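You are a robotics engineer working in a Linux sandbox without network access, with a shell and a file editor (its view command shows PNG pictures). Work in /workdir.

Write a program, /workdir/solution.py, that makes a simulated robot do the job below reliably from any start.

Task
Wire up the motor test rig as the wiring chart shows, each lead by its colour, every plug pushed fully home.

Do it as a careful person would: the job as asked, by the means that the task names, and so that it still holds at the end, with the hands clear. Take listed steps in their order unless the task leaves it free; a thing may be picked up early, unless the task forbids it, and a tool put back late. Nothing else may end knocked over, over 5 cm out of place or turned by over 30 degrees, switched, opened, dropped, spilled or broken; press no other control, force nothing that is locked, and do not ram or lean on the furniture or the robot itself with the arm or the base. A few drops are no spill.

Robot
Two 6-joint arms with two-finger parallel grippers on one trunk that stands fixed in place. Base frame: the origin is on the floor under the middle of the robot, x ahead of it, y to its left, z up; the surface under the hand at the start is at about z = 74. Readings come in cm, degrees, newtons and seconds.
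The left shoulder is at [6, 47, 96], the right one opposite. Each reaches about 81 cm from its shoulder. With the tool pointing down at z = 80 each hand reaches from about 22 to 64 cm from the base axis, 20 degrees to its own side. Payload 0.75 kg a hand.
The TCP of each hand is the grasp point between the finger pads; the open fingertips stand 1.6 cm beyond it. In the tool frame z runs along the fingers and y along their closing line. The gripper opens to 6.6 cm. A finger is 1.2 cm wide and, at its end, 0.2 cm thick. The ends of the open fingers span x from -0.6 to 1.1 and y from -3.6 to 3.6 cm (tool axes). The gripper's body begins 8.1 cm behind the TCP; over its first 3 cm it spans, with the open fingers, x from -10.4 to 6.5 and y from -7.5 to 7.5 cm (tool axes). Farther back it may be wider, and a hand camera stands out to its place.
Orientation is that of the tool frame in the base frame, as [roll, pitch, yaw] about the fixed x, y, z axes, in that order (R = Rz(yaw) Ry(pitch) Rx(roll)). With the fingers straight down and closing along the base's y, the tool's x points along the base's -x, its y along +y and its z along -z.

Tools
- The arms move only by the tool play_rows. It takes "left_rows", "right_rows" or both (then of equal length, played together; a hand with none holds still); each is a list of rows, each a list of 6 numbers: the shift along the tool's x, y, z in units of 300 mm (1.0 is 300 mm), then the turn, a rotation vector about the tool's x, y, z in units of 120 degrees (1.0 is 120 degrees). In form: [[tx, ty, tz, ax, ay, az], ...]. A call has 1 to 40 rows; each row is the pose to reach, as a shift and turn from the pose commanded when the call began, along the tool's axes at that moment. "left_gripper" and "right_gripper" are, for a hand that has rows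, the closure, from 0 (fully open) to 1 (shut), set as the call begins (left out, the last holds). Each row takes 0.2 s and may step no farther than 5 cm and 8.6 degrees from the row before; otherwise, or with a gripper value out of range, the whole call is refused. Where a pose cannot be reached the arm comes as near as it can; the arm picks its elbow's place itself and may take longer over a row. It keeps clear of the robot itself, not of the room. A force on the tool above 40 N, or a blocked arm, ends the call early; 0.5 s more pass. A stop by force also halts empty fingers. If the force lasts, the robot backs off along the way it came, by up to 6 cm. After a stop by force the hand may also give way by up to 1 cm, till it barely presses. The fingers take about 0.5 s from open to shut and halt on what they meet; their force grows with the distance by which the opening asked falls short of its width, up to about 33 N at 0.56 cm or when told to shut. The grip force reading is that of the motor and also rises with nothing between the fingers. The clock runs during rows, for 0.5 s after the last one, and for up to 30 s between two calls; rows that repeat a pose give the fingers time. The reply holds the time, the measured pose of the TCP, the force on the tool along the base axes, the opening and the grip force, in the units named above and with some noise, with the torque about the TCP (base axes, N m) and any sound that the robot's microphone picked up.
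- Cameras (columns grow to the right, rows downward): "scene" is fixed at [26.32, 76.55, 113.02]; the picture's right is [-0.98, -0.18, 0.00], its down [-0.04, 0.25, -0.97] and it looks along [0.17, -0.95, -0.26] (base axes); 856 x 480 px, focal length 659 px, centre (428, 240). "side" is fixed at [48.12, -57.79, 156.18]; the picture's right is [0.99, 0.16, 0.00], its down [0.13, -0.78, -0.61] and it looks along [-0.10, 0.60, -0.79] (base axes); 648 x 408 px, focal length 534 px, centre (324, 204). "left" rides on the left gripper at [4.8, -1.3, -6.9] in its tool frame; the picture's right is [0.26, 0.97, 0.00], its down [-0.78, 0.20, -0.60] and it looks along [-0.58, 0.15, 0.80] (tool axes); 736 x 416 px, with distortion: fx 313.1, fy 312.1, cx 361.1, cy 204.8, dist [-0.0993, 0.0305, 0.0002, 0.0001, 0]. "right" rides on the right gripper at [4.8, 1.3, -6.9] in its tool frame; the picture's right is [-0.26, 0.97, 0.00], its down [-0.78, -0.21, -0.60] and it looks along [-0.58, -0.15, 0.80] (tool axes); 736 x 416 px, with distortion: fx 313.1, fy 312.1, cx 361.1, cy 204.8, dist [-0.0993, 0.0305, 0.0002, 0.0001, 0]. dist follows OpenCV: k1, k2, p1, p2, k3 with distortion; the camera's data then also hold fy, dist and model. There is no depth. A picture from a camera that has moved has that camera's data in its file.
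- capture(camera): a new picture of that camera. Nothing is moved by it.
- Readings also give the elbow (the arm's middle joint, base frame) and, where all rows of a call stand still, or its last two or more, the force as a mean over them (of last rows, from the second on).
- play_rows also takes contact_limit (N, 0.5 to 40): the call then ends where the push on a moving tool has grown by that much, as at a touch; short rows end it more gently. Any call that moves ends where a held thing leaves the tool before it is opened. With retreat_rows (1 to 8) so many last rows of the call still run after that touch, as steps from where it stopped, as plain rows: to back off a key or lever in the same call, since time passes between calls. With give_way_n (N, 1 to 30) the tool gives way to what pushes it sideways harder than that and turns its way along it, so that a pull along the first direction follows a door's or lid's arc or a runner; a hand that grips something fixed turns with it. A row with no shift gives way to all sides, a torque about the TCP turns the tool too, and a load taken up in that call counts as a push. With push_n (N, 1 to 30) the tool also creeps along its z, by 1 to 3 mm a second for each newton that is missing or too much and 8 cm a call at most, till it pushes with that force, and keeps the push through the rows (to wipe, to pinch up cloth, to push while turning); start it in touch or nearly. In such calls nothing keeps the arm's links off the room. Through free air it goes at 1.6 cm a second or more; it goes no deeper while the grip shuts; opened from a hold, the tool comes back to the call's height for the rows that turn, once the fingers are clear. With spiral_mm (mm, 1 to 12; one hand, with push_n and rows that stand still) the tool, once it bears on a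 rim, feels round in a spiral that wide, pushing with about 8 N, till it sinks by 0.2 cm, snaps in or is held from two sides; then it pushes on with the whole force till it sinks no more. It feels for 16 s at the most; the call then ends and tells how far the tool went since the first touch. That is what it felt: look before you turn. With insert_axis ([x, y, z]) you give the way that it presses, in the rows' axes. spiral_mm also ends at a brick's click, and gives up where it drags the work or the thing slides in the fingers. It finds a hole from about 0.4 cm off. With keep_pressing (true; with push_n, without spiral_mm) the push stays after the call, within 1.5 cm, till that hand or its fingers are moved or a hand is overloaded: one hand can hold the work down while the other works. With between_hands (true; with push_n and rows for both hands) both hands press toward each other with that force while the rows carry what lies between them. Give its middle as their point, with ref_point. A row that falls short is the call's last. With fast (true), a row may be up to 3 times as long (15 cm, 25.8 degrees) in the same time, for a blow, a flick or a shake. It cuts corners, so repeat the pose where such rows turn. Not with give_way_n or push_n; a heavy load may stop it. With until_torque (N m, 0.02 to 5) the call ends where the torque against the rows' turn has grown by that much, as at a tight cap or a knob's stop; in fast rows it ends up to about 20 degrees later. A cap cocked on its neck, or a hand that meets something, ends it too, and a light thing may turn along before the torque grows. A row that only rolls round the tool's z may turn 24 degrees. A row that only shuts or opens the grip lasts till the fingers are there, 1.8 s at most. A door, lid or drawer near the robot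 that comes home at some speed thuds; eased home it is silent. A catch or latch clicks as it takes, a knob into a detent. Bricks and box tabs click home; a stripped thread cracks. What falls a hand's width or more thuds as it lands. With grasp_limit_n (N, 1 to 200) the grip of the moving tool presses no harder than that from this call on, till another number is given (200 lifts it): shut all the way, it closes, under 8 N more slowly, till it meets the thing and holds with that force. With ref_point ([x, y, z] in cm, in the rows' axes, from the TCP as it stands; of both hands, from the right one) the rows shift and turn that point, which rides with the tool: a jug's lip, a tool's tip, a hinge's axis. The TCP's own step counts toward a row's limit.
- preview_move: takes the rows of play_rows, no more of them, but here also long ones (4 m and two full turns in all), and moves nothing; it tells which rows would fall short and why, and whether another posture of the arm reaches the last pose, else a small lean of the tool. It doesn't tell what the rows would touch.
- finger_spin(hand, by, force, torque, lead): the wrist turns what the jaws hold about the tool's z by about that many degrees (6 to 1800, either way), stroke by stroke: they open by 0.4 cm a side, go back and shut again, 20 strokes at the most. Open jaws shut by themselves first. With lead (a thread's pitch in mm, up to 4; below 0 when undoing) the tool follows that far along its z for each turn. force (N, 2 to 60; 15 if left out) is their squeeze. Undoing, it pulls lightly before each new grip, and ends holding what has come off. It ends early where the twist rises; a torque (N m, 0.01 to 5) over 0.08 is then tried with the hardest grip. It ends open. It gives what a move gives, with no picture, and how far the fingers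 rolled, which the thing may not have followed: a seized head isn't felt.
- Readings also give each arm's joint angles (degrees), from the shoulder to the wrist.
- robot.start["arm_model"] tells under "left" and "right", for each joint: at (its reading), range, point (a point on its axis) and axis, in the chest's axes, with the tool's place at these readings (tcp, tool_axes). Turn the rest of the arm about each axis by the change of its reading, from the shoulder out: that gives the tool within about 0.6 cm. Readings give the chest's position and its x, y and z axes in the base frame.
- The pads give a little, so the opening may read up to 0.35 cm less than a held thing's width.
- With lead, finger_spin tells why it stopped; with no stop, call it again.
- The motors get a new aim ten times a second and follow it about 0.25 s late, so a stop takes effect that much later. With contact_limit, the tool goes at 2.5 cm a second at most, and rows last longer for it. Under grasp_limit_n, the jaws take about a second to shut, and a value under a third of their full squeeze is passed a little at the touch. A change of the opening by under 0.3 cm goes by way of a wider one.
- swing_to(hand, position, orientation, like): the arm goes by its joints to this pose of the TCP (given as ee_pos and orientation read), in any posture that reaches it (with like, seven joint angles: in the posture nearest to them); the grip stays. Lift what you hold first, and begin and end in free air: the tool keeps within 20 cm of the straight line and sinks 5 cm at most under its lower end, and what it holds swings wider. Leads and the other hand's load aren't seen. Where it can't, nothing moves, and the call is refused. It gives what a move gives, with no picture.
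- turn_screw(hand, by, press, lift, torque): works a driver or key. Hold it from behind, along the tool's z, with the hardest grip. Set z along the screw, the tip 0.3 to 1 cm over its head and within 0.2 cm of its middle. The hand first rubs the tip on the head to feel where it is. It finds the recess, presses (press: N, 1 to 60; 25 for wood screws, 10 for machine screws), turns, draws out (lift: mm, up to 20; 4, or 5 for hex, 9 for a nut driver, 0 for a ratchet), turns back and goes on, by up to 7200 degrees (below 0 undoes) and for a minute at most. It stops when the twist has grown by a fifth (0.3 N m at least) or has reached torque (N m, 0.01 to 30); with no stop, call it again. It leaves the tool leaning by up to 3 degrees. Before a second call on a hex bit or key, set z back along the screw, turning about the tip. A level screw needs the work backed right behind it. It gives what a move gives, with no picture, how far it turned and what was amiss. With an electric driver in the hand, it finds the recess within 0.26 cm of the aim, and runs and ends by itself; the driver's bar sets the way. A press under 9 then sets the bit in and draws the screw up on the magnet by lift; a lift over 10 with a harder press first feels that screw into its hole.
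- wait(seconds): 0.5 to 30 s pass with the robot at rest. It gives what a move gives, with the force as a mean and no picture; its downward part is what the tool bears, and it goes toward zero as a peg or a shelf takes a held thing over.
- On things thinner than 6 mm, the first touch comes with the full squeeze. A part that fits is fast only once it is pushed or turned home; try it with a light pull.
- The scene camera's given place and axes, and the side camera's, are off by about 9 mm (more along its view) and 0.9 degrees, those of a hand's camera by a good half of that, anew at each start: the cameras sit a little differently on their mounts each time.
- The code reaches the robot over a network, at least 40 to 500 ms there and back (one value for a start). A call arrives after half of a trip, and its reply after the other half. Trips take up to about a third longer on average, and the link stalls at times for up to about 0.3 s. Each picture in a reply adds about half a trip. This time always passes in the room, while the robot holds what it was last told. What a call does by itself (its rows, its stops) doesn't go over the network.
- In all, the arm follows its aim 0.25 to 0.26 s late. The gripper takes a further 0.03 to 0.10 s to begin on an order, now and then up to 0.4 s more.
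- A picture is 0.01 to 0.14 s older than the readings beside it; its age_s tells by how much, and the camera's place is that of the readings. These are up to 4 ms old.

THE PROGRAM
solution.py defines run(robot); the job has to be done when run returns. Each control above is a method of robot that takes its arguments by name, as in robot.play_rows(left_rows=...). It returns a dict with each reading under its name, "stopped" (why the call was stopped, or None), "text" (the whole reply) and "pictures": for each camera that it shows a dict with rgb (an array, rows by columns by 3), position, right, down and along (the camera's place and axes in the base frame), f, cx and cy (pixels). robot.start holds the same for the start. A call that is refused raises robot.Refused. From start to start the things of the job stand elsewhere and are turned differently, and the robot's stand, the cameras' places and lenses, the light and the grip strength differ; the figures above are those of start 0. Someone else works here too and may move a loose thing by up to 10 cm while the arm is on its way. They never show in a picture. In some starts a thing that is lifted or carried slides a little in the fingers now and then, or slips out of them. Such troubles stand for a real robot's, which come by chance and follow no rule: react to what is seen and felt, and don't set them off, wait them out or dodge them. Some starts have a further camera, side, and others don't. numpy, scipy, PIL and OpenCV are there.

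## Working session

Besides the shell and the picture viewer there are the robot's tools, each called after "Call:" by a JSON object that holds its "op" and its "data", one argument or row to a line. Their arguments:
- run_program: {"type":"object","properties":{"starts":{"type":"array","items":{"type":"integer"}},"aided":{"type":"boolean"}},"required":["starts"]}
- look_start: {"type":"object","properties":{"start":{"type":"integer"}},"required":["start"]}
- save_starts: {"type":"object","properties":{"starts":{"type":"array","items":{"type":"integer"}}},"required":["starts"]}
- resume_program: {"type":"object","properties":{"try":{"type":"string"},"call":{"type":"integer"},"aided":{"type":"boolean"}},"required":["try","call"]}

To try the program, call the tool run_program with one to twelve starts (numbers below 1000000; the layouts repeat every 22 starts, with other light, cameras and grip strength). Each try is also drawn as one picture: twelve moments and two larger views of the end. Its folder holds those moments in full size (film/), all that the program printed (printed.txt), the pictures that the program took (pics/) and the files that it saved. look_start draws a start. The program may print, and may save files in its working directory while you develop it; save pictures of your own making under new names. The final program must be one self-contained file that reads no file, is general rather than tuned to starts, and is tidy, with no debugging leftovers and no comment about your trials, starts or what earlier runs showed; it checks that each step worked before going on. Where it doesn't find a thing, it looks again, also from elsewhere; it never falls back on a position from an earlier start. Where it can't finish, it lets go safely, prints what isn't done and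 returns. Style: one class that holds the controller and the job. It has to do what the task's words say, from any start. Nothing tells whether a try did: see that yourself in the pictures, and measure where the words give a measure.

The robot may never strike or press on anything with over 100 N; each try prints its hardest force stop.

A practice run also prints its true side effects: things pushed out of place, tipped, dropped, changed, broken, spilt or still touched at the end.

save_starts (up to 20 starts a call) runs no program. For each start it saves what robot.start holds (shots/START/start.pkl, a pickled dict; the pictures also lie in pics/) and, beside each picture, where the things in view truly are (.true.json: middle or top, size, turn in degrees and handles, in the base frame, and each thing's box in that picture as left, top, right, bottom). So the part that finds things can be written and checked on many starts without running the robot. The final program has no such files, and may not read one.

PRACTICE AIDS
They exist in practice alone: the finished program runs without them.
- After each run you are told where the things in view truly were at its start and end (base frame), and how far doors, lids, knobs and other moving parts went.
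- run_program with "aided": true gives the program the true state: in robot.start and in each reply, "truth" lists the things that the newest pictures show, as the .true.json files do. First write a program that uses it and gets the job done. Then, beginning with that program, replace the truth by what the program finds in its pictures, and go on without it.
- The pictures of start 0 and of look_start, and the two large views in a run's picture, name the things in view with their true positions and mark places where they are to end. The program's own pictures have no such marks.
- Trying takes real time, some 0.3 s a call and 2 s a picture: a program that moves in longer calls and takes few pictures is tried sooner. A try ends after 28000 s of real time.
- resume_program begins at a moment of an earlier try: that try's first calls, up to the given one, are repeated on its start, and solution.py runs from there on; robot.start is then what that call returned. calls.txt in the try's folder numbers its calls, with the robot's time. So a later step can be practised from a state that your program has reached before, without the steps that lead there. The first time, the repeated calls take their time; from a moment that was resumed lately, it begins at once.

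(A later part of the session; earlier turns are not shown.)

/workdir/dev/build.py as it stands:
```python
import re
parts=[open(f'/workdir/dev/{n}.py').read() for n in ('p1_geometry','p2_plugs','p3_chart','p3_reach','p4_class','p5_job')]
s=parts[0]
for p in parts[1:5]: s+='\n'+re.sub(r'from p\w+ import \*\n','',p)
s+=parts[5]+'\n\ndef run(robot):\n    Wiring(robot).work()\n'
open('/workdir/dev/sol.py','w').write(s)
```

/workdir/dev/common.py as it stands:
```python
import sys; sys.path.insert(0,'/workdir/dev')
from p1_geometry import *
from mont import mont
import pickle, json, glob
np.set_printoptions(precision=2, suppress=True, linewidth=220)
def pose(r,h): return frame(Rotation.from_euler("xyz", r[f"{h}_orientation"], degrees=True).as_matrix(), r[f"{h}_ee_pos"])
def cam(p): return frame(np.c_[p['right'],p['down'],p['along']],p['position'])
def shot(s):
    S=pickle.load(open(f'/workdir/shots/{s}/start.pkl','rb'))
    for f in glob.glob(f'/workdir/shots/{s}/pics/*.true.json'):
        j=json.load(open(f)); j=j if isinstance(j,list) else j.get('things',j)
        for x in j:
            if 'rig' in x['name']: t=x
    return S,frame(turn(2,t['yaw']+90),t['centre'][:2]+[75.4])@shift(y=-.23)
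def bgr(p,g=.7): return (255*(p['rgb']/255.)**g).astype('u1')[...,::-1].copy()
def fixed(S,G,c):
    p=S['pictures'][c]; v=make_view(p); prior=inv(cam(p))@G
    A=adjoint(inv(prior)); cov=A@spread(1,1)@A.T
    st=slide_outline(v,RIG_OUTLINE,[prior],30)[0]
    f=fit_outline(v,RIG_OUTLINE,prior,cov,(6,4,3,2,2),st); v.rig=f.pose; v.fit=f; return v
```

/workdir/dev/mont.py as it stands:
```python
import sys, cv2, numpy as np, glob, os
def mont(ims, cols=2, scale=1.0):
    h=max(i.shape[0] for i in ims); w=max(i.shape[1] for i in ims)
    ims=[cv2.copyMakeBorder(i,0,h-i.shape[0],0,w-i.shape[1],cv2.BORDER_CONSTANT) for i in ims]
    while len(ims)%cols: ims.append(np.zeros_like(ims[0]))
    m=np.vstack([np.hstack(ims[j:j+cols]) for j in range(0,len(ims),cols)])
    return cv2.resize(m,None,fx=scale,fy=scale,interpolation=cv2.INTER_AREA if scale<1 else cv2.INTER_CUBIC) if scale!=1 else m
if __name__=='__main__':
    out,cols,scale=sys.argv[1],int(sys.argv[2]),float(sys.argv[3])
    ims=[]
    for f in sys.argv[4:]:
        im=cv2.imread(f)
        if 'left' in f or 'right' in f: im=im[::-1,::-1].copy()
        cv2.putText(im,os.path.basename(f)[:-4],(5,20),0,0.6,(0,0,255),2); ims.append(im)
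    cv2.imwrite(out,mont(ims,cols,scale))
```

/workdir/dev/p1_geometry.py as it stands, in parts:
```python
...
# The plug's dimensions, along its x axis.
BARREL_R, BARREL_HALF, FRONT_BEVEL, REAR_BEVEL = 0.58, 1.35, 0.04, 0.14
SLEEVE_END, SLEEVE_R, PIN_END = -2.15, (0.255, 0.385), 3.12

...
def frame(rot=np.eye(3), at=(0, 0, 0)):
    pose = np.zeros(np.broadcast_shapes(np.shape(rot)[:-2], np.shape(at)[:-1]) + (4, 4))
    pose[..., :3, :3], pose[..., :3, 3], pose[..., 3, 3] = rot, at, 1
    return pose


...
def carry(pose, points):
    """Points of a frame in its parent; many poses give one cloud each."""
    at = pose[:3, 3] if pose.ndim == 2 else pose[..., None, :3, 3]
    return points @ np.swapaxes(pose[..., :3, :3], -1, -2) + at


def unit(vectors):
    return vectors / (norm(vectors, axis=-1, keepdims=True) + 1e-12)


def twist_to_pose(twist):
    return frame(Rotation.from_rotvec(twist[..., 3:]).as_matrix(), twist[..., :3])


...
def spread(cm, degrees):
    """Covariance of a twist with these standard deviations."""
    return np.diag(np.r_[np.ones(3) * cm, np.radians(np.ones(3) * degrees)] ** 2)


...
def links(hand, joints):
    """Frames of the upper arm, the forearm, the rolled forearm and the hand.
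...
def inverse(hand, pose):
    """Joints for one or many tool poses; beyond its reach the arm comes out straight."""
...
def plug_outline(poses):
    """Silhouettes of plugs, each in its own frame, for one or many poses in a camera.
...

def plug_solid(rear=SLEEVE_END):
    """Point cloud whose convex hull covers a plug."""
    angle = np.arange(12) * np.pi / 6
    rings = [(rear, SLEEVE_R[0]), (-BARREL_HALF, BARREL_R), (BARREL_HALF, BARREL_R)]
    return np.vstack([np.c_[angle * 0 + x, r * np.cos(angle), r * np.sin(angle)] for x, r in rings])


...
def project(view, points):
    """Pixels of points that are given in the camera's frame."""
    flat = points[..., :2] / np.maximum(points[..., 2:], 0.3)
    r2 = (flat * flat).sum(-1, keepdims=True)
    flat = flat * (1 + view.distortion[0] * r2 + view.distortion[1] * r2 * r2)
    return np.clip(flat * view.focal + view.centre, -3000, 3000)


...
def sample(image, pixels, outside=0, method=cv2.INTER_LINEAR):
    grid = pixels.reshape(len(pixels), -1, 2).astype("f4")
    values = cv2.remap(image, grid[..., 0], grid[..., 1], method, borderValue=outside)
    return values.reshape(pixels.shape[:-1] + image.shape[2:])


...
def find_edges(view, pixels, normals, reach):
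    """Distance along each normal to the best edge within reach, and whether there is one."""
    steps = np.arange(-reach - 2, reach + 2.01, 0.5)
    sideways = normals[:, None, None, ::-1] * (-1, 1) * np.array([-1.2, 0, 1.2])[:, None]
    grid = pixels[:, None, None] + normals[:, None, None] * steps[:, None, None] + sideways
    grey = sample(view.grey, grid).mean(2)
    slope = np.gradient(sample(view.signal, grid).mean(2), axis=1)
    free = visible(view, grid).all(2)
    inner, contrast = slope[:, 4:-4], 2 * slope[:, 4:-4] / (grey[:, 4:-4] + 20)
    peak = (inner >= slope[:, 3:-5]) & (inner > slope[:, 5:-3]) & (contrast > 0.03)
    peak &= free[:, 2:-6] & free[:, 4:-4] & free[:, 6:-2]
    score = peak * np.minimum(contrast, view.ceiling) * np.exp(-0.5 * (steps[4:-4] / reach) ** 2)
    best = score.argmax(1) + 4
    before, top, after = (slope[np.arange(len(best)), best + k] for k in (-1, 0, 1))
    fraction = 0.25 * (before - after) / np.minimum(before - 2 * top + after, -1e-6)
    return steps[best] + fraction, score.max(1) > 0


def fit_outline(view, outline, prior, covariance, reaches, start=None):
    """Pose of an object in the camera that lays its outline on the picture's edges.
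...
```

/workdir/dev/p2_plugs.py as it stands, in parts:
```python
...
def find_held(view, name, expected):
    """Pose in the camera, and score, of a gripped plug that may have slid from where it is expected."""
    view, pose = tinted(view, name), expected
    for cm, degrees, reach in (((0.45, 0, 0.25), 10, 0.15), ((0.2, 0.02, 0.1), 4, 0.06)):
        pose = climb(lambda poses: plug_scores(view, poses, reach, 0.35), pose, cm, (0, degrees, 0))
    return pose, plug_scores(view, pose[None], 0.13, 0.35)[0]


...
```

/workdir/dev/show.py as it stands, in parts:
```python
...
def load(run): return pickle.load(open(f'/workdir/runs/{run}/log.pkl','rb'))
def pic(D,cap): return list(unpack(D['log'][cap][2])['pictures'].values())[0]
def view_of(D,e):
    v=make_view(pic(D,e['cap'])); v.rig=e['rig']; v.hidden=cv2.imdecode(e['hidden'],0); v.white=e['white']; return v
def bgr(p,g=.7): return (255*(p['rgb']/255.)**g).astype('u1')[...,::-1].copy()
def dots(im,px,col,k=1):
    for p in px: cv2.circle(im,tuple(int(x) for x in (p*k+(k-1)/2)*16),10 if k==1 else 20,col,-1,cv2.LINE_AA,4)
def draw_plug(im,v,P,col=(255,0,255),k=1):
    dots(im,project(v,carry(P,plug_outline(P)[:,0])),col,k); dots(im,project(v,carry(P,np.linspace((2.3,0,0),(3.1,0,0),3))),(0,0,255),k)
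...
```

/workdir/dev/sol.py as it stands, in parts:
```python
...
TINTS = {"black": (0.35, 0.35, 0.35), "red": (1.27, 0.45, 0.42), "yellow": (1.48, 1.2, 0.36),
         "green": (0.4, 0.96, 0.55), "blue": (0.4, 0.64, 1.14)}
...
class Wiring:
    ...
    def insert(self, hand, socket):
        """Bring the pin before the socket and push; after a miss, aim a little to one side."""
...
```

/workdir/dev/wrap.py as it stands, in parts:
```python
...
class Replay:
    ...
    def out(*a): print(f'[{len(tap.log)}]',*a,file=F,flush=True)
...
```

```bash
cd /workdir; sed -i 's/= 0.58, 1.35, 0.04, 0.14/= 0.59, 1.34, 0.03, 0.18/; s/= -2.15, (0.255, 0.385), 3.12/= -2.14, (0.26, 0.39), 3.11/' dev/p1_geometry.py; python3 dev/build.py; cat > dev/sh3.py <<'E'
import sys; sys.path.insert(0,'dev')
from show import *
def linear(v,c):
    rel=v.colour/v.white
    if c=='black': sig=100*rel.mean(2)
    else:
        t=np.array(TINTS[c]); t=t-t.mean(); sig=-100*rel@(t/(t@t)).astype('f4')
    return SimpleNamespace(**{**vars(v),'signal':sig.astype('f4'),'grey':v.grey*0+80})
D=load('010_start0'); ims=[]
for e in D['P']:
    if e['fn']=='find_held':
        v=view_of(D,e); col,exp=e['args']
        P,s=find_held(v,col,exp)
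        f=fit_outline(linear(v,col),plug_outline,P,spread((.3,.05,.3),(.01,6,.7)),(3,2,2))
        tr=[t for t in D['log'][e['cap']][2]['truth'] if t['name']==col+' plug' and t['centre'][2]>77 and t['centre'][0]<53.5][0]
        o=[]
        for Q in (P,f.pose):
            R=inv(v.rig)@Q; o+=[carry(R,np.array([.5,0,0]))-carry(inv(D['G']),np.array(tr['centre'])),round(-np.degrees(np.arcsin(R[2,0])),1)]
        S=np.sqrt(np.diag(inv(f.information+inv(spread((.3,.05,.3),(.01,6,.7))))))
        print(e['cap']+1,col,'%.2f'%s,f.matched,*o,'tilt',tr['tilt'],S[[0,2]],np.degrees(S[4]).round(1))
        if e['cap']+1 in (55,63,85,163,171,201):
            im=cv2.resize(bgr(pic(D,e['cap'])),None,fx=4,fy=4,interpolation=cv2.INTER_CUBIC); draw_plug(im,v,f.pose,k=4); ims.append(im[::-1,::-1][4*185:4*345,4*295:4*435])
cv2.imwrite('v/a.jpg',mont(ims,3))
E
python3 dev/sh3.py
```

```text
55 black 1.00 19 [ 0.01  0.18 -0.03] 1.7 [ 0.02  0.15 -0.05] 0.7 tilt 90 [0.07 0.06] 1.1
57 black 1.00 20 [-0.04  0.08 -0.12] 1.3 [ 0.03  0.1  -0.16] -0.0 tilt 91 [0.07 0.05] 1.0
60 black 1.00 20 [-0.04  0.06 -0.04] 1.5 [ 0.01  0.07 -0.08] 0.4 tilt 91 [0.07 0.05] 1.0
63 black 0.97 19 [-0.21  0.11 -0.03] 1.6 [-0.04  0.13 -0.09] 0.3 tilt 91 [0.08 0.06] 1.1
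85 black 1.00 24 [ 0.17  0.02 -0.17] -2.7 [ 0.16  0.03 -0.14] -3.1 tilt 91 [0.07 0.08] 1.7
163 yellow 0.97 24 [ 0.12  0.36 -0.  ] -5.2 [0.11 0.28 0.02] -0.9 tilt 90 [0.11 0.08] 1.4
165 yellow 0.98 25 [ 0.27  0.15 -0.15] -2.2 [ 0.29  0.16 -0.23] -0.2 tilt 87 [0.11 0.09] 1.7
168 yellow 0.97 22 [ 0.21  0.12 -0.17] -1.9 [ 0.23  0.13 -0.24] 0.2 tilt 87 [0.13 0.1 ] 1.9
171 yellow 0.97 25 [ 0.24  0.16 -0.14] -2.7 [ 0.25  0.17 -0.22] -0.1 tilt 87 [0.13 0.1 ] 1.9
178 yellow 0.98 24 [ 0.13  0.11 -0.12] -2.0 [ 0.14  0.12 -0.18] 1.7 tilt 87 [0.12 0.09] 1.6
180 yellow 0.97 22 [ 0.14  0.15 -0.07] -3.0 [ 0.16  0.15 -0.13] 0.0 tilt 88 [0.13 0.1 ] 1.8
183 yellow 0.97 25 [ 0.09  0.17 -0.11] -4.2 [ 0.09  0.16 -0.17] -1.0 tilt 89 [0.12 0.09] 1.7
186 yellow 0.97 25 [ 0.2   0.16 -0.16] -3.1 [ 0.19  0.16 -0.22] 0.1 tilt 88 [0.12 0.09] 1.7
193 yellow 0.97 24 [ 0.24  0.19 -0.16] -3.4 [ 0.21  0.19 -0.2 ] 0.5 tilt 88 [0.12 0.09] 1.6
195 yellow 0.97 24 [ 0.17  0.17 -0.11] -3.6 [ 0.15  0.17 -0.14] 0.8 tilt 89 [0.12 0.09] 1.5
198 yellow 0.97 24 [ 0.13  0.17 -0.18] -2.6 [ 0.1   0.17 -0.22] 1.2 tilt 88 [0.12 0.09] 1.6
201 yellow 0.98 25 [ 0.22  0.15 -0.14] -3.5 [ 0.19  0.16 -0.19] 0.1 tilt 88 [0.12 0.09] 1.6
213 yellow 0.99 24 [ 0.21  0.15 -0.19] -2.2 [ 0.19  0.16 -0.22] 1.7 tilt 87 [0.12 0.09] 1.7
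215 yellow 0.98 23 [ 0.19  0.12 -0.14] -3.2 [ 0.17  0.12 -0.17] 0.4 tilt 88 [0.12 0.09] 1.7
218 yellow 0.98 26 [ 0.09  0.07 -0.12] -2.9 [ 0.1   0.08 -0.18] -0.1 tilt 88 [0.12 0.1 ] 1.8
221 yellow 0.98 26 [ 0.18  0.14 -0.14] -3.5 [ 0.16  0.14 -0.19] -0.2 tilt 88 [0.11 0.09] 1.6
228 yellow 0.96 24 [ 0.01  0.15 -0.03] -2.3 [ 0.    0.15 -0.08] 1.4 tilt 89 [0.1  0.07] 1.4
230 yellow 0.97 24 [ 0.14  0.12 -0.07] -3.6 [ 0.1   0.11 -0.1 ] 0.3 tilt 89 [0.11 0.08] 1.5
233 yellow 0.98 25 [ 0.1   0.09 -0.09] -3.8 [ 0.07  0.09 -0.13] 0.2 tilt 90 [0.11 0.08] 1.5
236 yellow 0.97 24 [ 0.01  0.15 -0.11] -3.8 [-0.    0.15 -0.16] 0.2 tilt 90 [0.1  0.08] 1.4
243 yellow 1.00 25 [0.01 0.16 0.01] -4.4 [ 0.    0.16 -0.04] -1.4 tilt 91 [0.1  0.08] 1.5
245 yellow 0.99 25 [ 0.02  0.17 -0.  ] -3.3 [ 0.06  0.17 -0.07] -0.1 tilt 90 [0.09 0.08] 1.4
248 yellow 0.96 25 [-0.08  0.11  0.09] -2.1 [ 0.02  0.11 -0.04] -0.0 tilt 91 [0.09 0.07] 1.4
251 yellow 0.98 26 [-0.12  0.12  0.  ] -2.8 [-0.04  0.12 -0.11] -0.4 tilt 90 [0.09 0.07] 1.4
```

View /workdir/v/a.jpg

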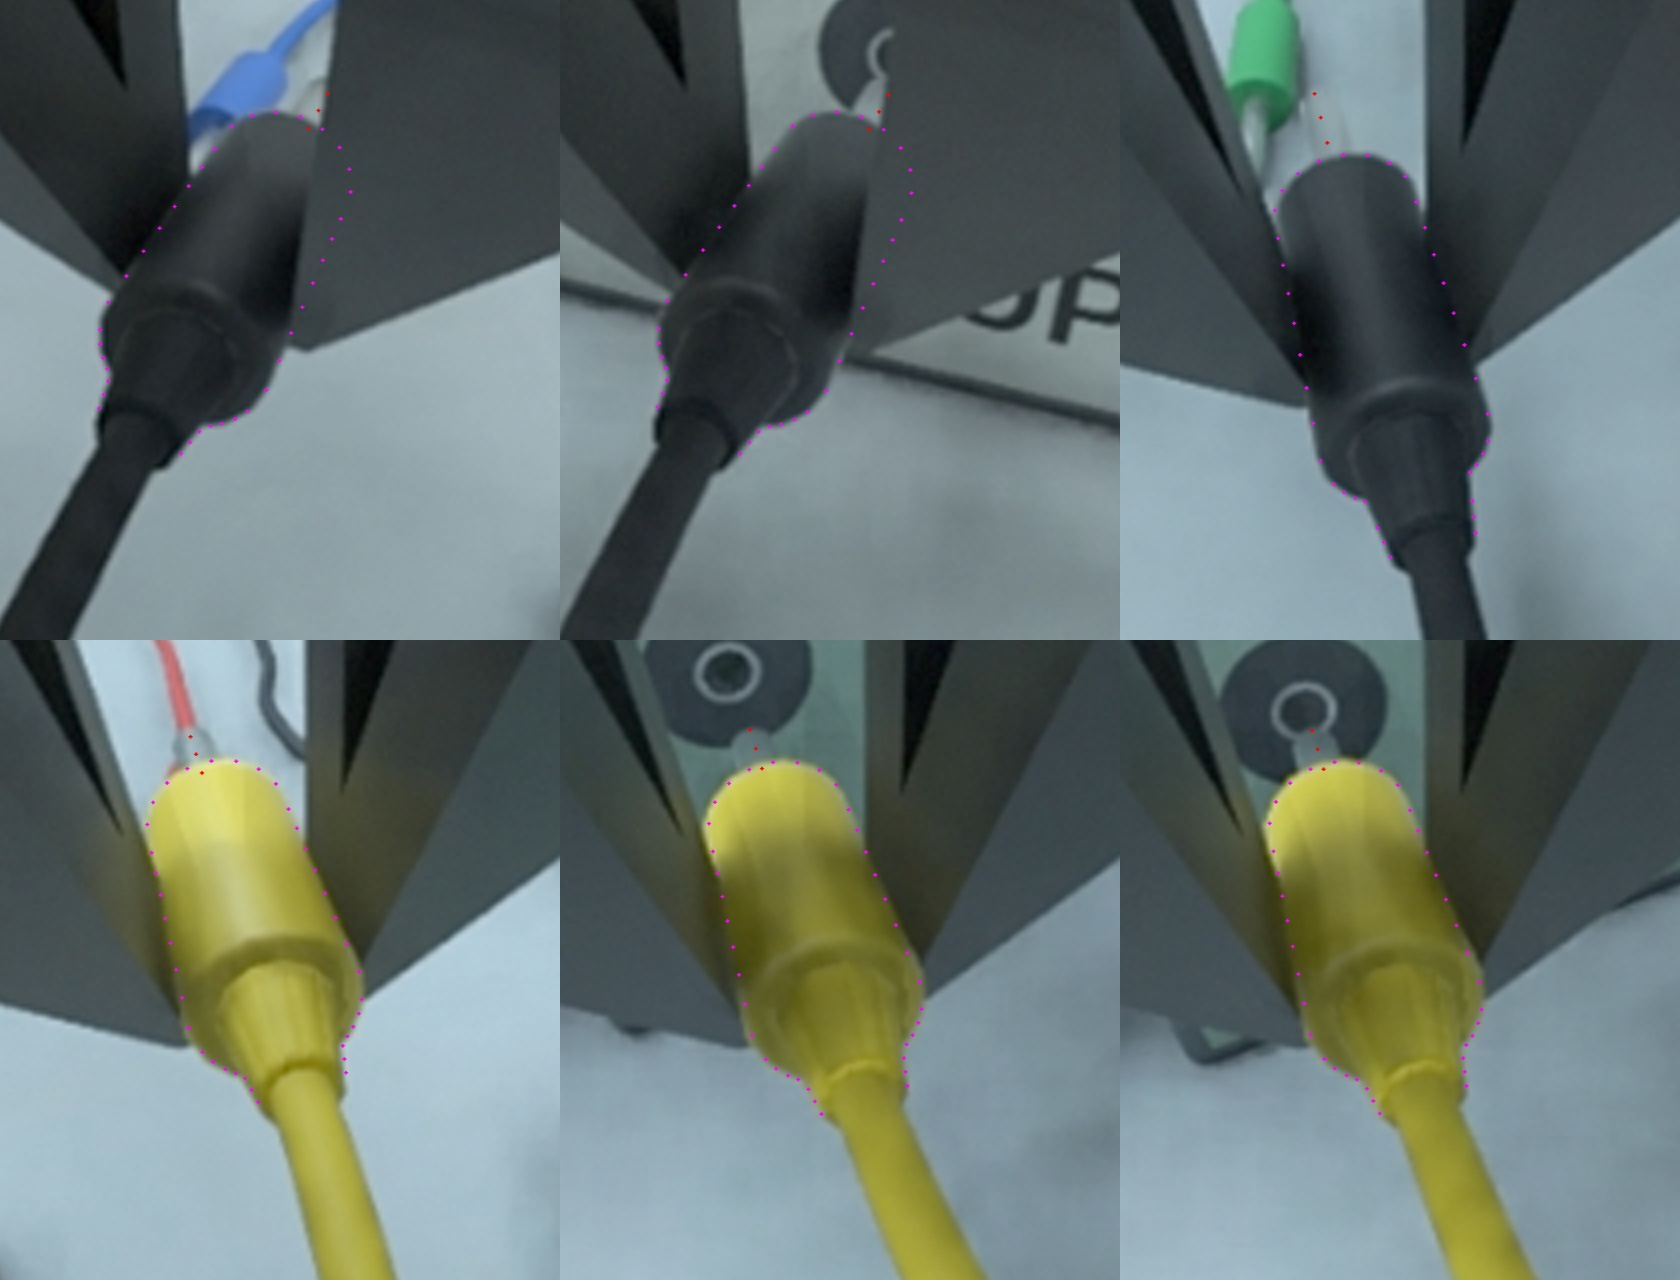

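```bash
cd /workdir; python3 - <<'E'
s=open('dev/p1_geometry.py').read()
s=s.replace("""    slope = np.gradient(sample(view.signal, grid).mean(2), axis=1)
""","""    slope = np.gradient(sample(view.signal, grid).mean(2), axis=1)
    slope = norm(slope, axis=2) if slope.ndim == 3 else slope
""")
s=s.replace('''def plug_solid(''','''def pin_outline(pose):
    """Silhouette of a plug's pin, whose tip is taken as a ball, for a pose in a camera."""
    middle = np.array([PIN_END - TIP_R - 0.04, 0, 0])
    sight = unit(inv(pose)[:3, 3] - middle)
    across = unit(np.cross((1, 0, 0), sight))
    arc = np.radians(np.linspace(10, 170, 7))[:, None]
    outward = np.cos(arc) * across + np.sin(arc) * np.cross(sight, across)
    return np.stack([middle + TIP_R * outward, np.cross(sight, outward), outward], 1)


def plug_solid(''')
s=s.replace("SLEEVE_END, SLEEVE_R, PIN_END = -2.14, (0.26, 0.39), 3.11","SLEEVE_END, SLEEVE_R, PIN_END, TIP_R = -2.14, (0.26, 0.39), 3.11, 0.185")
open('dev/p1_geometry.py','w').write(s)
E
python3 dev/build.py; cat > dev/sh3.py <<'E'
import sys; sys.path.insert(0,'dev')
from show import *
D=load('010_start0'); ims=[]
both=lambda P:np.vstack([plug_outline(P),pin_outline(P)])
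for e in D['P']:
    if e['fn']=='find_held' and e['cap']<225:
        v=view_of(D,e); col,exp=e['args']
        P,s=find_held(v,col,exp)
        c=SimpleNamespace(**{**vars(v),'signal':v.colour,'ceiling':.5})
        f=fit_outline(c,plug_outline,P,spread((.3,.05,.3),(.01,6,.7)),(3,2,2))
        g=fit_outline(c,both,P,spread((.3,.05,.3),(.01,6,.7)),(3,3,2,2),f.pose)
        tr=[t for t in D['log'][e['cap']][2]['truth'] if t['name']==col+' plug' and t['centre'][2]>77 and t['centre'][0]<53.5][0]
        o=[]
        for Q in (f.pose,g.pose):
            R=inv(v.rig)@Q; o+=[carry(R,np.array([.5,0,0]))-carry(inv(D['G']),np.array(tr['centre'])),round(-np.degrees(np.arcsin(R[2,0])),1)]
        print(e['cap']+1,col,'%.2f'%s,f.matched,g.matched,*o,'tilt',tr['tilt'])
        if e['cap']+1 in (55,63,85,163,171,201):
            im=cv2.resize(bgr(pic(D,e['cap'])),None,fx=4,fy=4,interpolation=cv2.INTER_CUBIC); dots(im,project(v,carry(g.pose,both(g.pose)[:,0])),(255,0,255),4); ims.append(im[::-1,::-1][4*185:4*315,4*305:4*425])
cv2.imwrite('v/a.jpg',mont(ims,3))
E
python3 dev/sh3.py
```

```text
55 black 1.00 19 19 [ 0.02  0.15 -0.05] 0.7 [ 0.02  0.15 -0.05] 0.7 tilt 90
57 black 1.00 20 20 [ 0.03  0.1  -0.15] -0.0 [ 0.03  0.1  -0.16] -0.0 tilt 91
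60 black 1.00 20 20 [ 0.01  0.07 -0.08] 0.4 [ 0.01  0.07 -0.08] 0.4 tilt 91
63 black 0.97 19 19 [-0.04  0.13 -0.09] 0.2 [-0.04  0.13 -0.09] 0.2 tilt 91
85 black 1.00 24 29 [ 0.16  0.03 -0.14] -3.2 [ 0.14  0.08 -0.1 ] -1.8 tilt 91
163 yellow 0.97 25 30 [ 0.12  0.37 -0.04] -2.9 [0.1  0.28 0.01] -1.5 tilt 90
165 yellow 0.98 26 30 [ 0.19  0.16 -0.15] 0.8 [ 0.07  0.15 -0.07] 2.6 tilt 87
168 yellow 0.97 26 27 [ 0.17  0.13 -0.19] 1.1 [ 0.15  0.13 -0.17] 1.3 tilt 87
171 yellow 0.97 25 32 [ 0.2   0.16 -0.17] 0.9 [ 0.05  0.16 -0.07] 2.9 tilt 87
178 yellow 0.98 26 25 [ 0.13  0.12 -0.17] 1.5 [ 0.1   0.11 -0.15] 2.0 tilt 87
180 yellow 0.97 26 28 [ 0.14  0.16 -0.11] -0.2 [ 0.03  0.15 -0.04] 1.5 tilt 88
183 yellow 0.97 25 28 [ 0.11  0.16 -0.17] -1.1 [ 0.17  0.17 -0.2 ] -2.1 tilt 89
186 yellow 0.97 25 31 [ 0.21  0.16 -0.22] -0.1 [ 0.07  0.15 -0.13] 2.0 tilt 88
193 yellow 0.97 26 26 [ 0.21  0.2  -0.19] -0.3 [ 0.19  0.19 -0.18] -0.1 tilt 88
195 yellow 0.97 23 24 [ 0.19  0.18 -0.16] -0.8 [ 0.17  0.18 -0.15] -0.6 tilt 89
198 yellow 0.97 24 27 [ 0.12  0.18 -0.23] 0.4 [ 0.09  0.18 -0.21] 0.8 tilt 88
201 yellow 0.98 25 26 [ 0.21  0.17 -0.19] -0.3 [ 0.19  0.17 -0.17] 0.1 tilt 88
213 yellow 0.99 26 28 [ 0.18  0.16 -0.21] 1.0 [ 0.16  0.16 -0.19] 1.3 tilt 87
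215 yellow 0.98 26 27 [ 0.16  0.12 -0.16] -0.2 [ 0.11  0.12 -0.12] 0.5 tilt 88
218 yellow 0.98 25 31 [ 0.03  0.07 -0.13] 1.1 [-0.05  0.08 -0.08] 2.2 tilt 88
221 yellow 0.98 25 30 [ 0.14  0.14 -0.17] 0.2 [ 0.06  0.14 -0.12] 1.4 tilt 88
```

View /workdir/v/a.jpg

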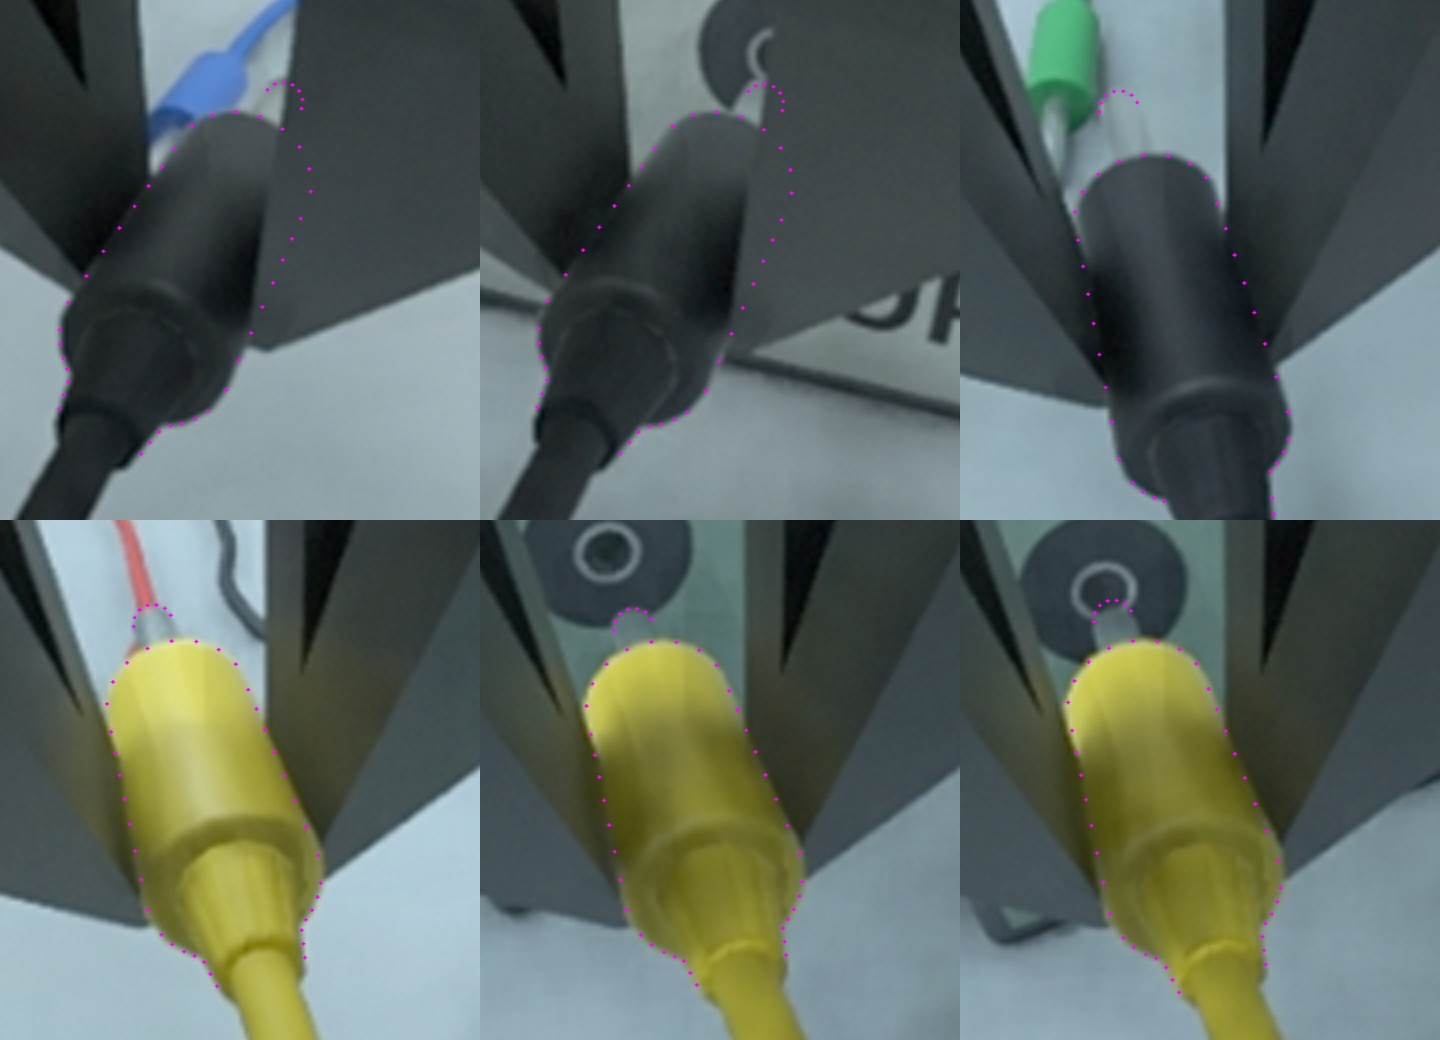

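```bash
cd /workdir; cat > dev/lag1.py <<'E'
import sys; sys.path.insert(0,'dev')
from show import *
def pose(r,h): return frame(Rotation.from_euler("xyz", r[f"{h}_orientation"], degrees=True).as_matrix(), r[f"{h}_ee_pos"])
def data(run):
    D=load(run); prev=D['start']; cmd={h:pose(prev,h) for h in HANDS}; out=[]
    for n,kw,r in D['log']:
        if n=='play_rows':
            for h in HANDS:
                if h+'_rows' in kw:
                    rows=cmd[h]@twist_to_pose(np.array(kw[h+'_rows'])*ROW_UNITS); qs=inverse(h,np.concatenate([cmd[h][None],rows])); cmd[h]=rows[-1]
                    q=inverse(h,pose(r,h)); q0=inverse(h,pose(prev,h))
                    if r['stopped']: cmd[h]=pose(r,h); continue
                    d=qs[-1]-qs[max(0,len(qs)-5)]
                    way=np.where((np.abs(q-q0)>.25)&(d*(q-q0)>0),np.sign(q-q0),0)
                    if len(rows)!=3 or np.abs(qs[-1]-qs[1]).max()>1e-3: out.append((h,q,qs[-1]-q,way,q-q0))
        prev=r
    return out
if __name__=='__main__':
  for run in sys.argv[1:]:
    X=data(run)
    for h in HANDS:
        q=np.array([x[1] for x in X if x[0]==h]); lag=np.array([x[2] for x in X if x[0]==h]); way=np.array([x[3] for x in X if x[0]==h])
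        u,f,_,w=links(h,q)
        g3=.3*f[:,0,0]*0+30*np.hypot(f[:,0,0],f[:,1,0])+8*(w[:,0,0]*np.cos(np.radians(q[:,0]))+w[:,1,0]*np.sin(np.radians(q[:,0])))
        g2=g3+38*np.cos(np.radians(q[:,1]))
        for j,g in ((0,g2),(1,g2),(2,g3),(3,g3),(4,g3),(5,g3)):
            o=[]
            for s in(1,-1):
                m=way[:,j]==s
                if m.sum()>3:
                    A=np.c_[np.ones(m.sum()),(g[m]-np.median(g))/10]; c=np.linalg.lstsq(A,lag[m,j],rcond=None)[0]
                    o+=[s,m.sum(),c,'sd %.2f->%.2f'%(lag[m,j].std(),(lag[m,j]-A@c).std())]
            print(run,h,j,'g %.0f..%.0f'%(g.min(),g.max()),*o)
E
python3 dev/lag1.py 010_start0 009_start11
```

```text
Traceback (most recent call last):
  File "/workdir/dev/lag1.py", line 20, in <module>
    X=data(run)
  File "/workdir/dev/lag1.py", line 11, in data
    q=inverse(h,pose(r,h)); q0=inverse(h,pose(prev,h))
                                         ~~~~^^^^^^^^
  File "/workdir/dev/lag1.py", line 3, in pose
    def pose(r,h): return frame(Rotation.from_euler("xyz", r[f"{h}_orientation"], degrees=True).as_matrix(), r[f"{h}_ee_pos"])
                                                           ~^^^^^^^^^^^^^^^^^^^^
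KeyError: 'right_orientation'
```

```bash
cd /workdir; sed -i 's/^        prev=r$/            prev=r/' dev/lag1.py; python3 dev/lag1.py 010_start0 009_start11
```

```text
010_start0 left 0 g 11..65 1 14 [0.4  0.36] sd 0.79->0.34 -1 6 [-0.09  0.07] sd 0.07->0.04
010_start0 left 1 g 11..65 1 15 [ 0.46 -0.23] sd 0.26->0.21 -1 10 [-1.79 -0.3 ] sd 0.70->0.20
010_start0 left 2 g 24..34 1 13 [ 0.45 -0.79] sd 0.31->0.19 -1 17 [-0.31 -0.11] sd 0.35->0.35
010_start0 left 3 g 24..34 1 10 [ 0.52 -1.32] sd 0.47->0.35 -1 15 [0.54 0.96] sd 0.64->0.57
010_start0 left 4 g 24..34 1 13 [ 0.05 -0.83] sd 0.33->0.18 -1 16 [-0.3 -0.5] sd 0.28->0.25
010_start0 left 5 g 24..34 1 16 [-0.31 -1.53] sd 0.74->0.57 -1 9 [-0.52 -0.45] sd 0.57->0.56
010_start0 right 0 g 11..65 1 16 [0.13 0.01] sd 0.11->0.11 -1 42 [-0.16 -0.06] sd 0.16->0.14
010_start0 right 1 g 11..65 1 55 [ 0.56 -0.13] sd 0.33->0.32 -1 18 [-2.02 -0.41] sd 0.78->0.34
010_start0 right 2 g 21..34 1 26 [ 0.43 -0.29] sd 0.29->0.27 -1 56 [-0.26  0.06] sd 0.34->0.34
010_start0 right 3 g 21..34 1 48 [ 0.29 -0.5 ] sd 0.31->0.28 -1 33 [ 0.09 -0.86] sd 0.44->0.39
010_start0 right 4 g 21..34 1 43 [-0.04 -0.21] sd 0.30->0.29 -1 37 [-0.43 -0.14] sd 0.28->0.28
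010_start0 right 5 g 21..34 1 28 [0.08 1.06] sd 0.53->0.46 -1 51 [-0.26  0.53] sd 0.37->0.35
009_start11 left 0 g 8..64 1 4 [-0.42  0.43] sd 1.22->0.25
009_start11 left 1 g 8..64 1 4 [ 0.88 -0.12] sd 0.28->0.07
009_start11 left 2 g 29..34 -1 4 [-0.75 -1.1 ] sd 0.38->0.36
009_start11 left 3 g 29..34 -1 4 [0.51 8.82] sd 1.13->0.42
009_start11 left 4 g 29..34 -1 5 [-0.42 -1.43] sd 0.33->0.17
009_start11 left 5 g 29..34 1 4 [-0.59 -9.11] sd 1.17->0.45
009_start11 right 0 g 8..39 1 4 [ 0.02 -0.18] sd 0.34->0.28 -1 4 [-0.08 -0.25] sd 0.31->0.05
009_start11 right 1 g 8..39 1 5 [ 0.8  -0.23] sd 0.30->0.04
009_start11 right 2 g 24..34 1 4 [ 0.2  -0.53] sd 0.20->0.04 -1 4 [-0.66 -0.65] sd 0.33->0.23
009_start11 right 3 g 24..34 -1 5 [-0.39 -0.1 ] sd 0.36->0.36
009_start11 right 4 g 24..34 -1 4 [-0.23  0.07] sd 0.14->0.14
009_start11 right 5 g 24..34 1 5 [0.32 0.05] sd 0.43->0.43
```

```bash
cd /workdir; cat dev/x3.py; sed -i 's/= 0.59, 1.34, 0.03, 0.18/= 0.585, 1.34, 0.03, 0.18/' dev/p1_geometry.py; python3 dev/build.py; (timeout 550 python3 dev/x3.py 0 > /tmp/x3_0.txt & timeout 550 python3 dev/x3.py 1 > /tmp/x3_1.txt; wait); tail -30 /tmp/x3_0.txt | cut -c1-220; tail -30 /tmp/x3_1.txt | cut -c1-220
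```

```text
from common import *
from p2_plugs import *
import time
PL={'blue':[(3.3,-5.55,90),(-.3,-5.55,90)],'green':[(-3.7,-5.55,90),(-7.3,-5.55,90)],'black':[(-3.7,6,-90),(-7.3,6,-90)],'yellow':[(-10.7,-5.55,90),(-14.3,-5.55,90)],'red':[(-10.7,6,-90),(-14.3,6,-90)]}
V=pickle.load(open('dev/plugviews.pkl','rb'))[int(sys.argv[1])::2]
T={c:[] for c in PL}; F={c:[] for c in PL}; M={c:[] for c in PL}; t=time.time()
for i,e in enumerate(V):
    v=make_view(e['pic']); v.rig=e['rig']; v.hidden=e['hidden']; v.white=board_colour(v,None).astype('f4')
    for c in PL:
        res=find_plugs(v,c); hit=set()
        for r in res:
            s,P=float(r.score),r.pose
            d=[apart(P,lying(*p)) for p in PL[c]]; k=int(np.argmin(d))
            if d[k]<1.2:
                hit.add(k)
                if r.whole: E=inv(lying(*PL[c][k]))@P; T[c].append((s,E[0,3],E[1,3],heading(E),norm((v.rig@P)[:3,3]),i))
            elif r.whole: F[c].append((round(s,2),i,P[:2,3].round(1)))
        for k,p in enumerate(PL[c]):
            if k not in hit and in_sight(v,carry(v.rig@lying(*p),plug_solid()))[1].all(): M[c].append((i,round(norm((v.rig@lying(*p))[:3,3]))))
print((time.time()-t)/len(V)/5)
for c in PL:
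    A=np.array(T[c]); g=A[:,0]>.55
    print(c,len(A),g.sum(),'score',np.percentile(A[:,0],[0,5,25,50,75]),'err',np.median(A[g,1:4],0),A[g,1:4].std(0),'flips',[(int(a[5]),round(a[0],2)) for a in A if abs(a[3])>20 and a[0]>.4])
    print('   false',sorted(F[c],key=lambda f:-f[0])[:4],'missed',M[c])
0.9226862547532567
blue 41 41 score [0.84 0.86 0.88 0.89 0.94] err [-0.08 -0.04  0.1 ] [0.14 0.04 2.37] flips []
   false [(0.54, 41, array([ 3.5, -7.2])), (0.44, 35, array([-0.5, -7.2])), (0.39, 0, array([-0.4, -7.4])), (0.37, 31, array([ -0.2, -26.8]))] missed [(6, 33), (7, 34), (38, 26), (43, 31)]
green 33 33 score [0.82 0.82 0.84 0.88 0.96] err [-0.08 -0.07 -0.04] [0.19 0.05 1.62] flips []
   false [(0.44, 24, array([-7.4, -7.4])), (0.41, 0, array([-3.7, -7.2])), (0.37, 27, array([ -5.4, -27.2])), (0.37, 44, array([ -6.2, -27.3]))] missed []
black 40 40 score [0.62 0.71 0.86 0.89 1.  ] err [-0.15  0.02  0.05] [ 0.07  0.05 26.87] flips [(1, np.float64(0.62))]
   false [(0.49, 2, array([-4.1,  8.1])), (0.49, 43, array([-3.8, -5.2])), (0.48, 49, array([-4.1, -6.1])), (0.45, 7, array([-7.7,  9.6]))] missed [(17, 30), (17, 30)]
yellow 13 13 score [0.82 0.85 0.87 0.89 0.9 ] err [-0.18 -0.02 -0.47] [0.18 0.03 0.93] flips []
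   false [(0.39, 24, array([-10.8, -25.1])), (0.39, 44, array([-11.3, -27.2])), (0.37, 25, array([-12.8, -27.4])), (0.36, 44, array([-13. , -27.8]))] missed []
red 18 18 score [0.79 0.83 0.87 1.   1.  ] err [-0.13  0.03  0.11] [0.2  0.05 0.5 ] flips []
   false [(0.33, 50, array([-11.1,  10. ])), (0.32, 15, array([-10.6,  19.8])), (0.32, 16, array([-10.7,  18.2])), (0.32, 16, array([-11.1,  10.1]))] missed []
0.9761387073076688
blue 50 50 score [0.83 0.87 0.9  0.92 0.97] err [-0.06 -0.04  0.37] [0.08 0.06 2.81] flips []
   false [(0.5, 41, array([-0. , -7.1])), (0.39, 23, array([-0.5, -7.4])), (0.36, 28, array([  1.8, -27.4])), (0.35, 39, array([ 3.1, -7.3]))] missed [(24, 27), (25, 36), (25, 34)]
green 38 38 score [0.84 0.85 0.87 0.89 0.95] err [-0.08 -0.04 -0.11] [0.13 0.04 1.76] flips []
   false [(0.44, 23, array([-3.9, -7.3])), (0.38, 30, array([ -4.3, -26.6])), (0.37, 28, array([ -5.3, -27.2])), (0.35, 6, array([-3.8, -7.3]))] missed [(25, 33), (25, 31)]
black 33 33 score [0.71 0.78 0.89 0.91 1.  ] err [-0.13  0.02  0.23] [0.07 0.05 1.59] flips []
   false [(0.57, 41, array([-3.8, -5.5])), (0.5, 48, array([-0.8, -5.4])), (0.48, 25, array([-4.2,  8.6])), (0.48, 50, array([-7.7,  7.6]))] missed []
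yellow 15 15 score [0.87 0.87 0.88 0.9  0.91] err [-0.13 -0.02 -0.71] [0.21 0.04 0.73] flips []
   false [(0.39, 44, array([-11.4, -27.1])), (0.38, 26, array([-11.7, -26.8])), (0.38, 28, array([-11.6, -27.6])), (0.36, 9, array([-12.2, -27.5]))] missed [(25, 30)]
red 16 16 score [0.81 0.82 0.84 0.88 1.  ] err [-0.19  0.02  0.13] [0.2  0.05 0.64] flips []
   false [(0.4, 2, array([-11.6,  28.1])), (0.34, 16, array([-12.4,  28. ])), (0.34, 16, array([-13.6,  26.9])), (0.32, 16, array([-13.9,  24.8]))] missed []
```

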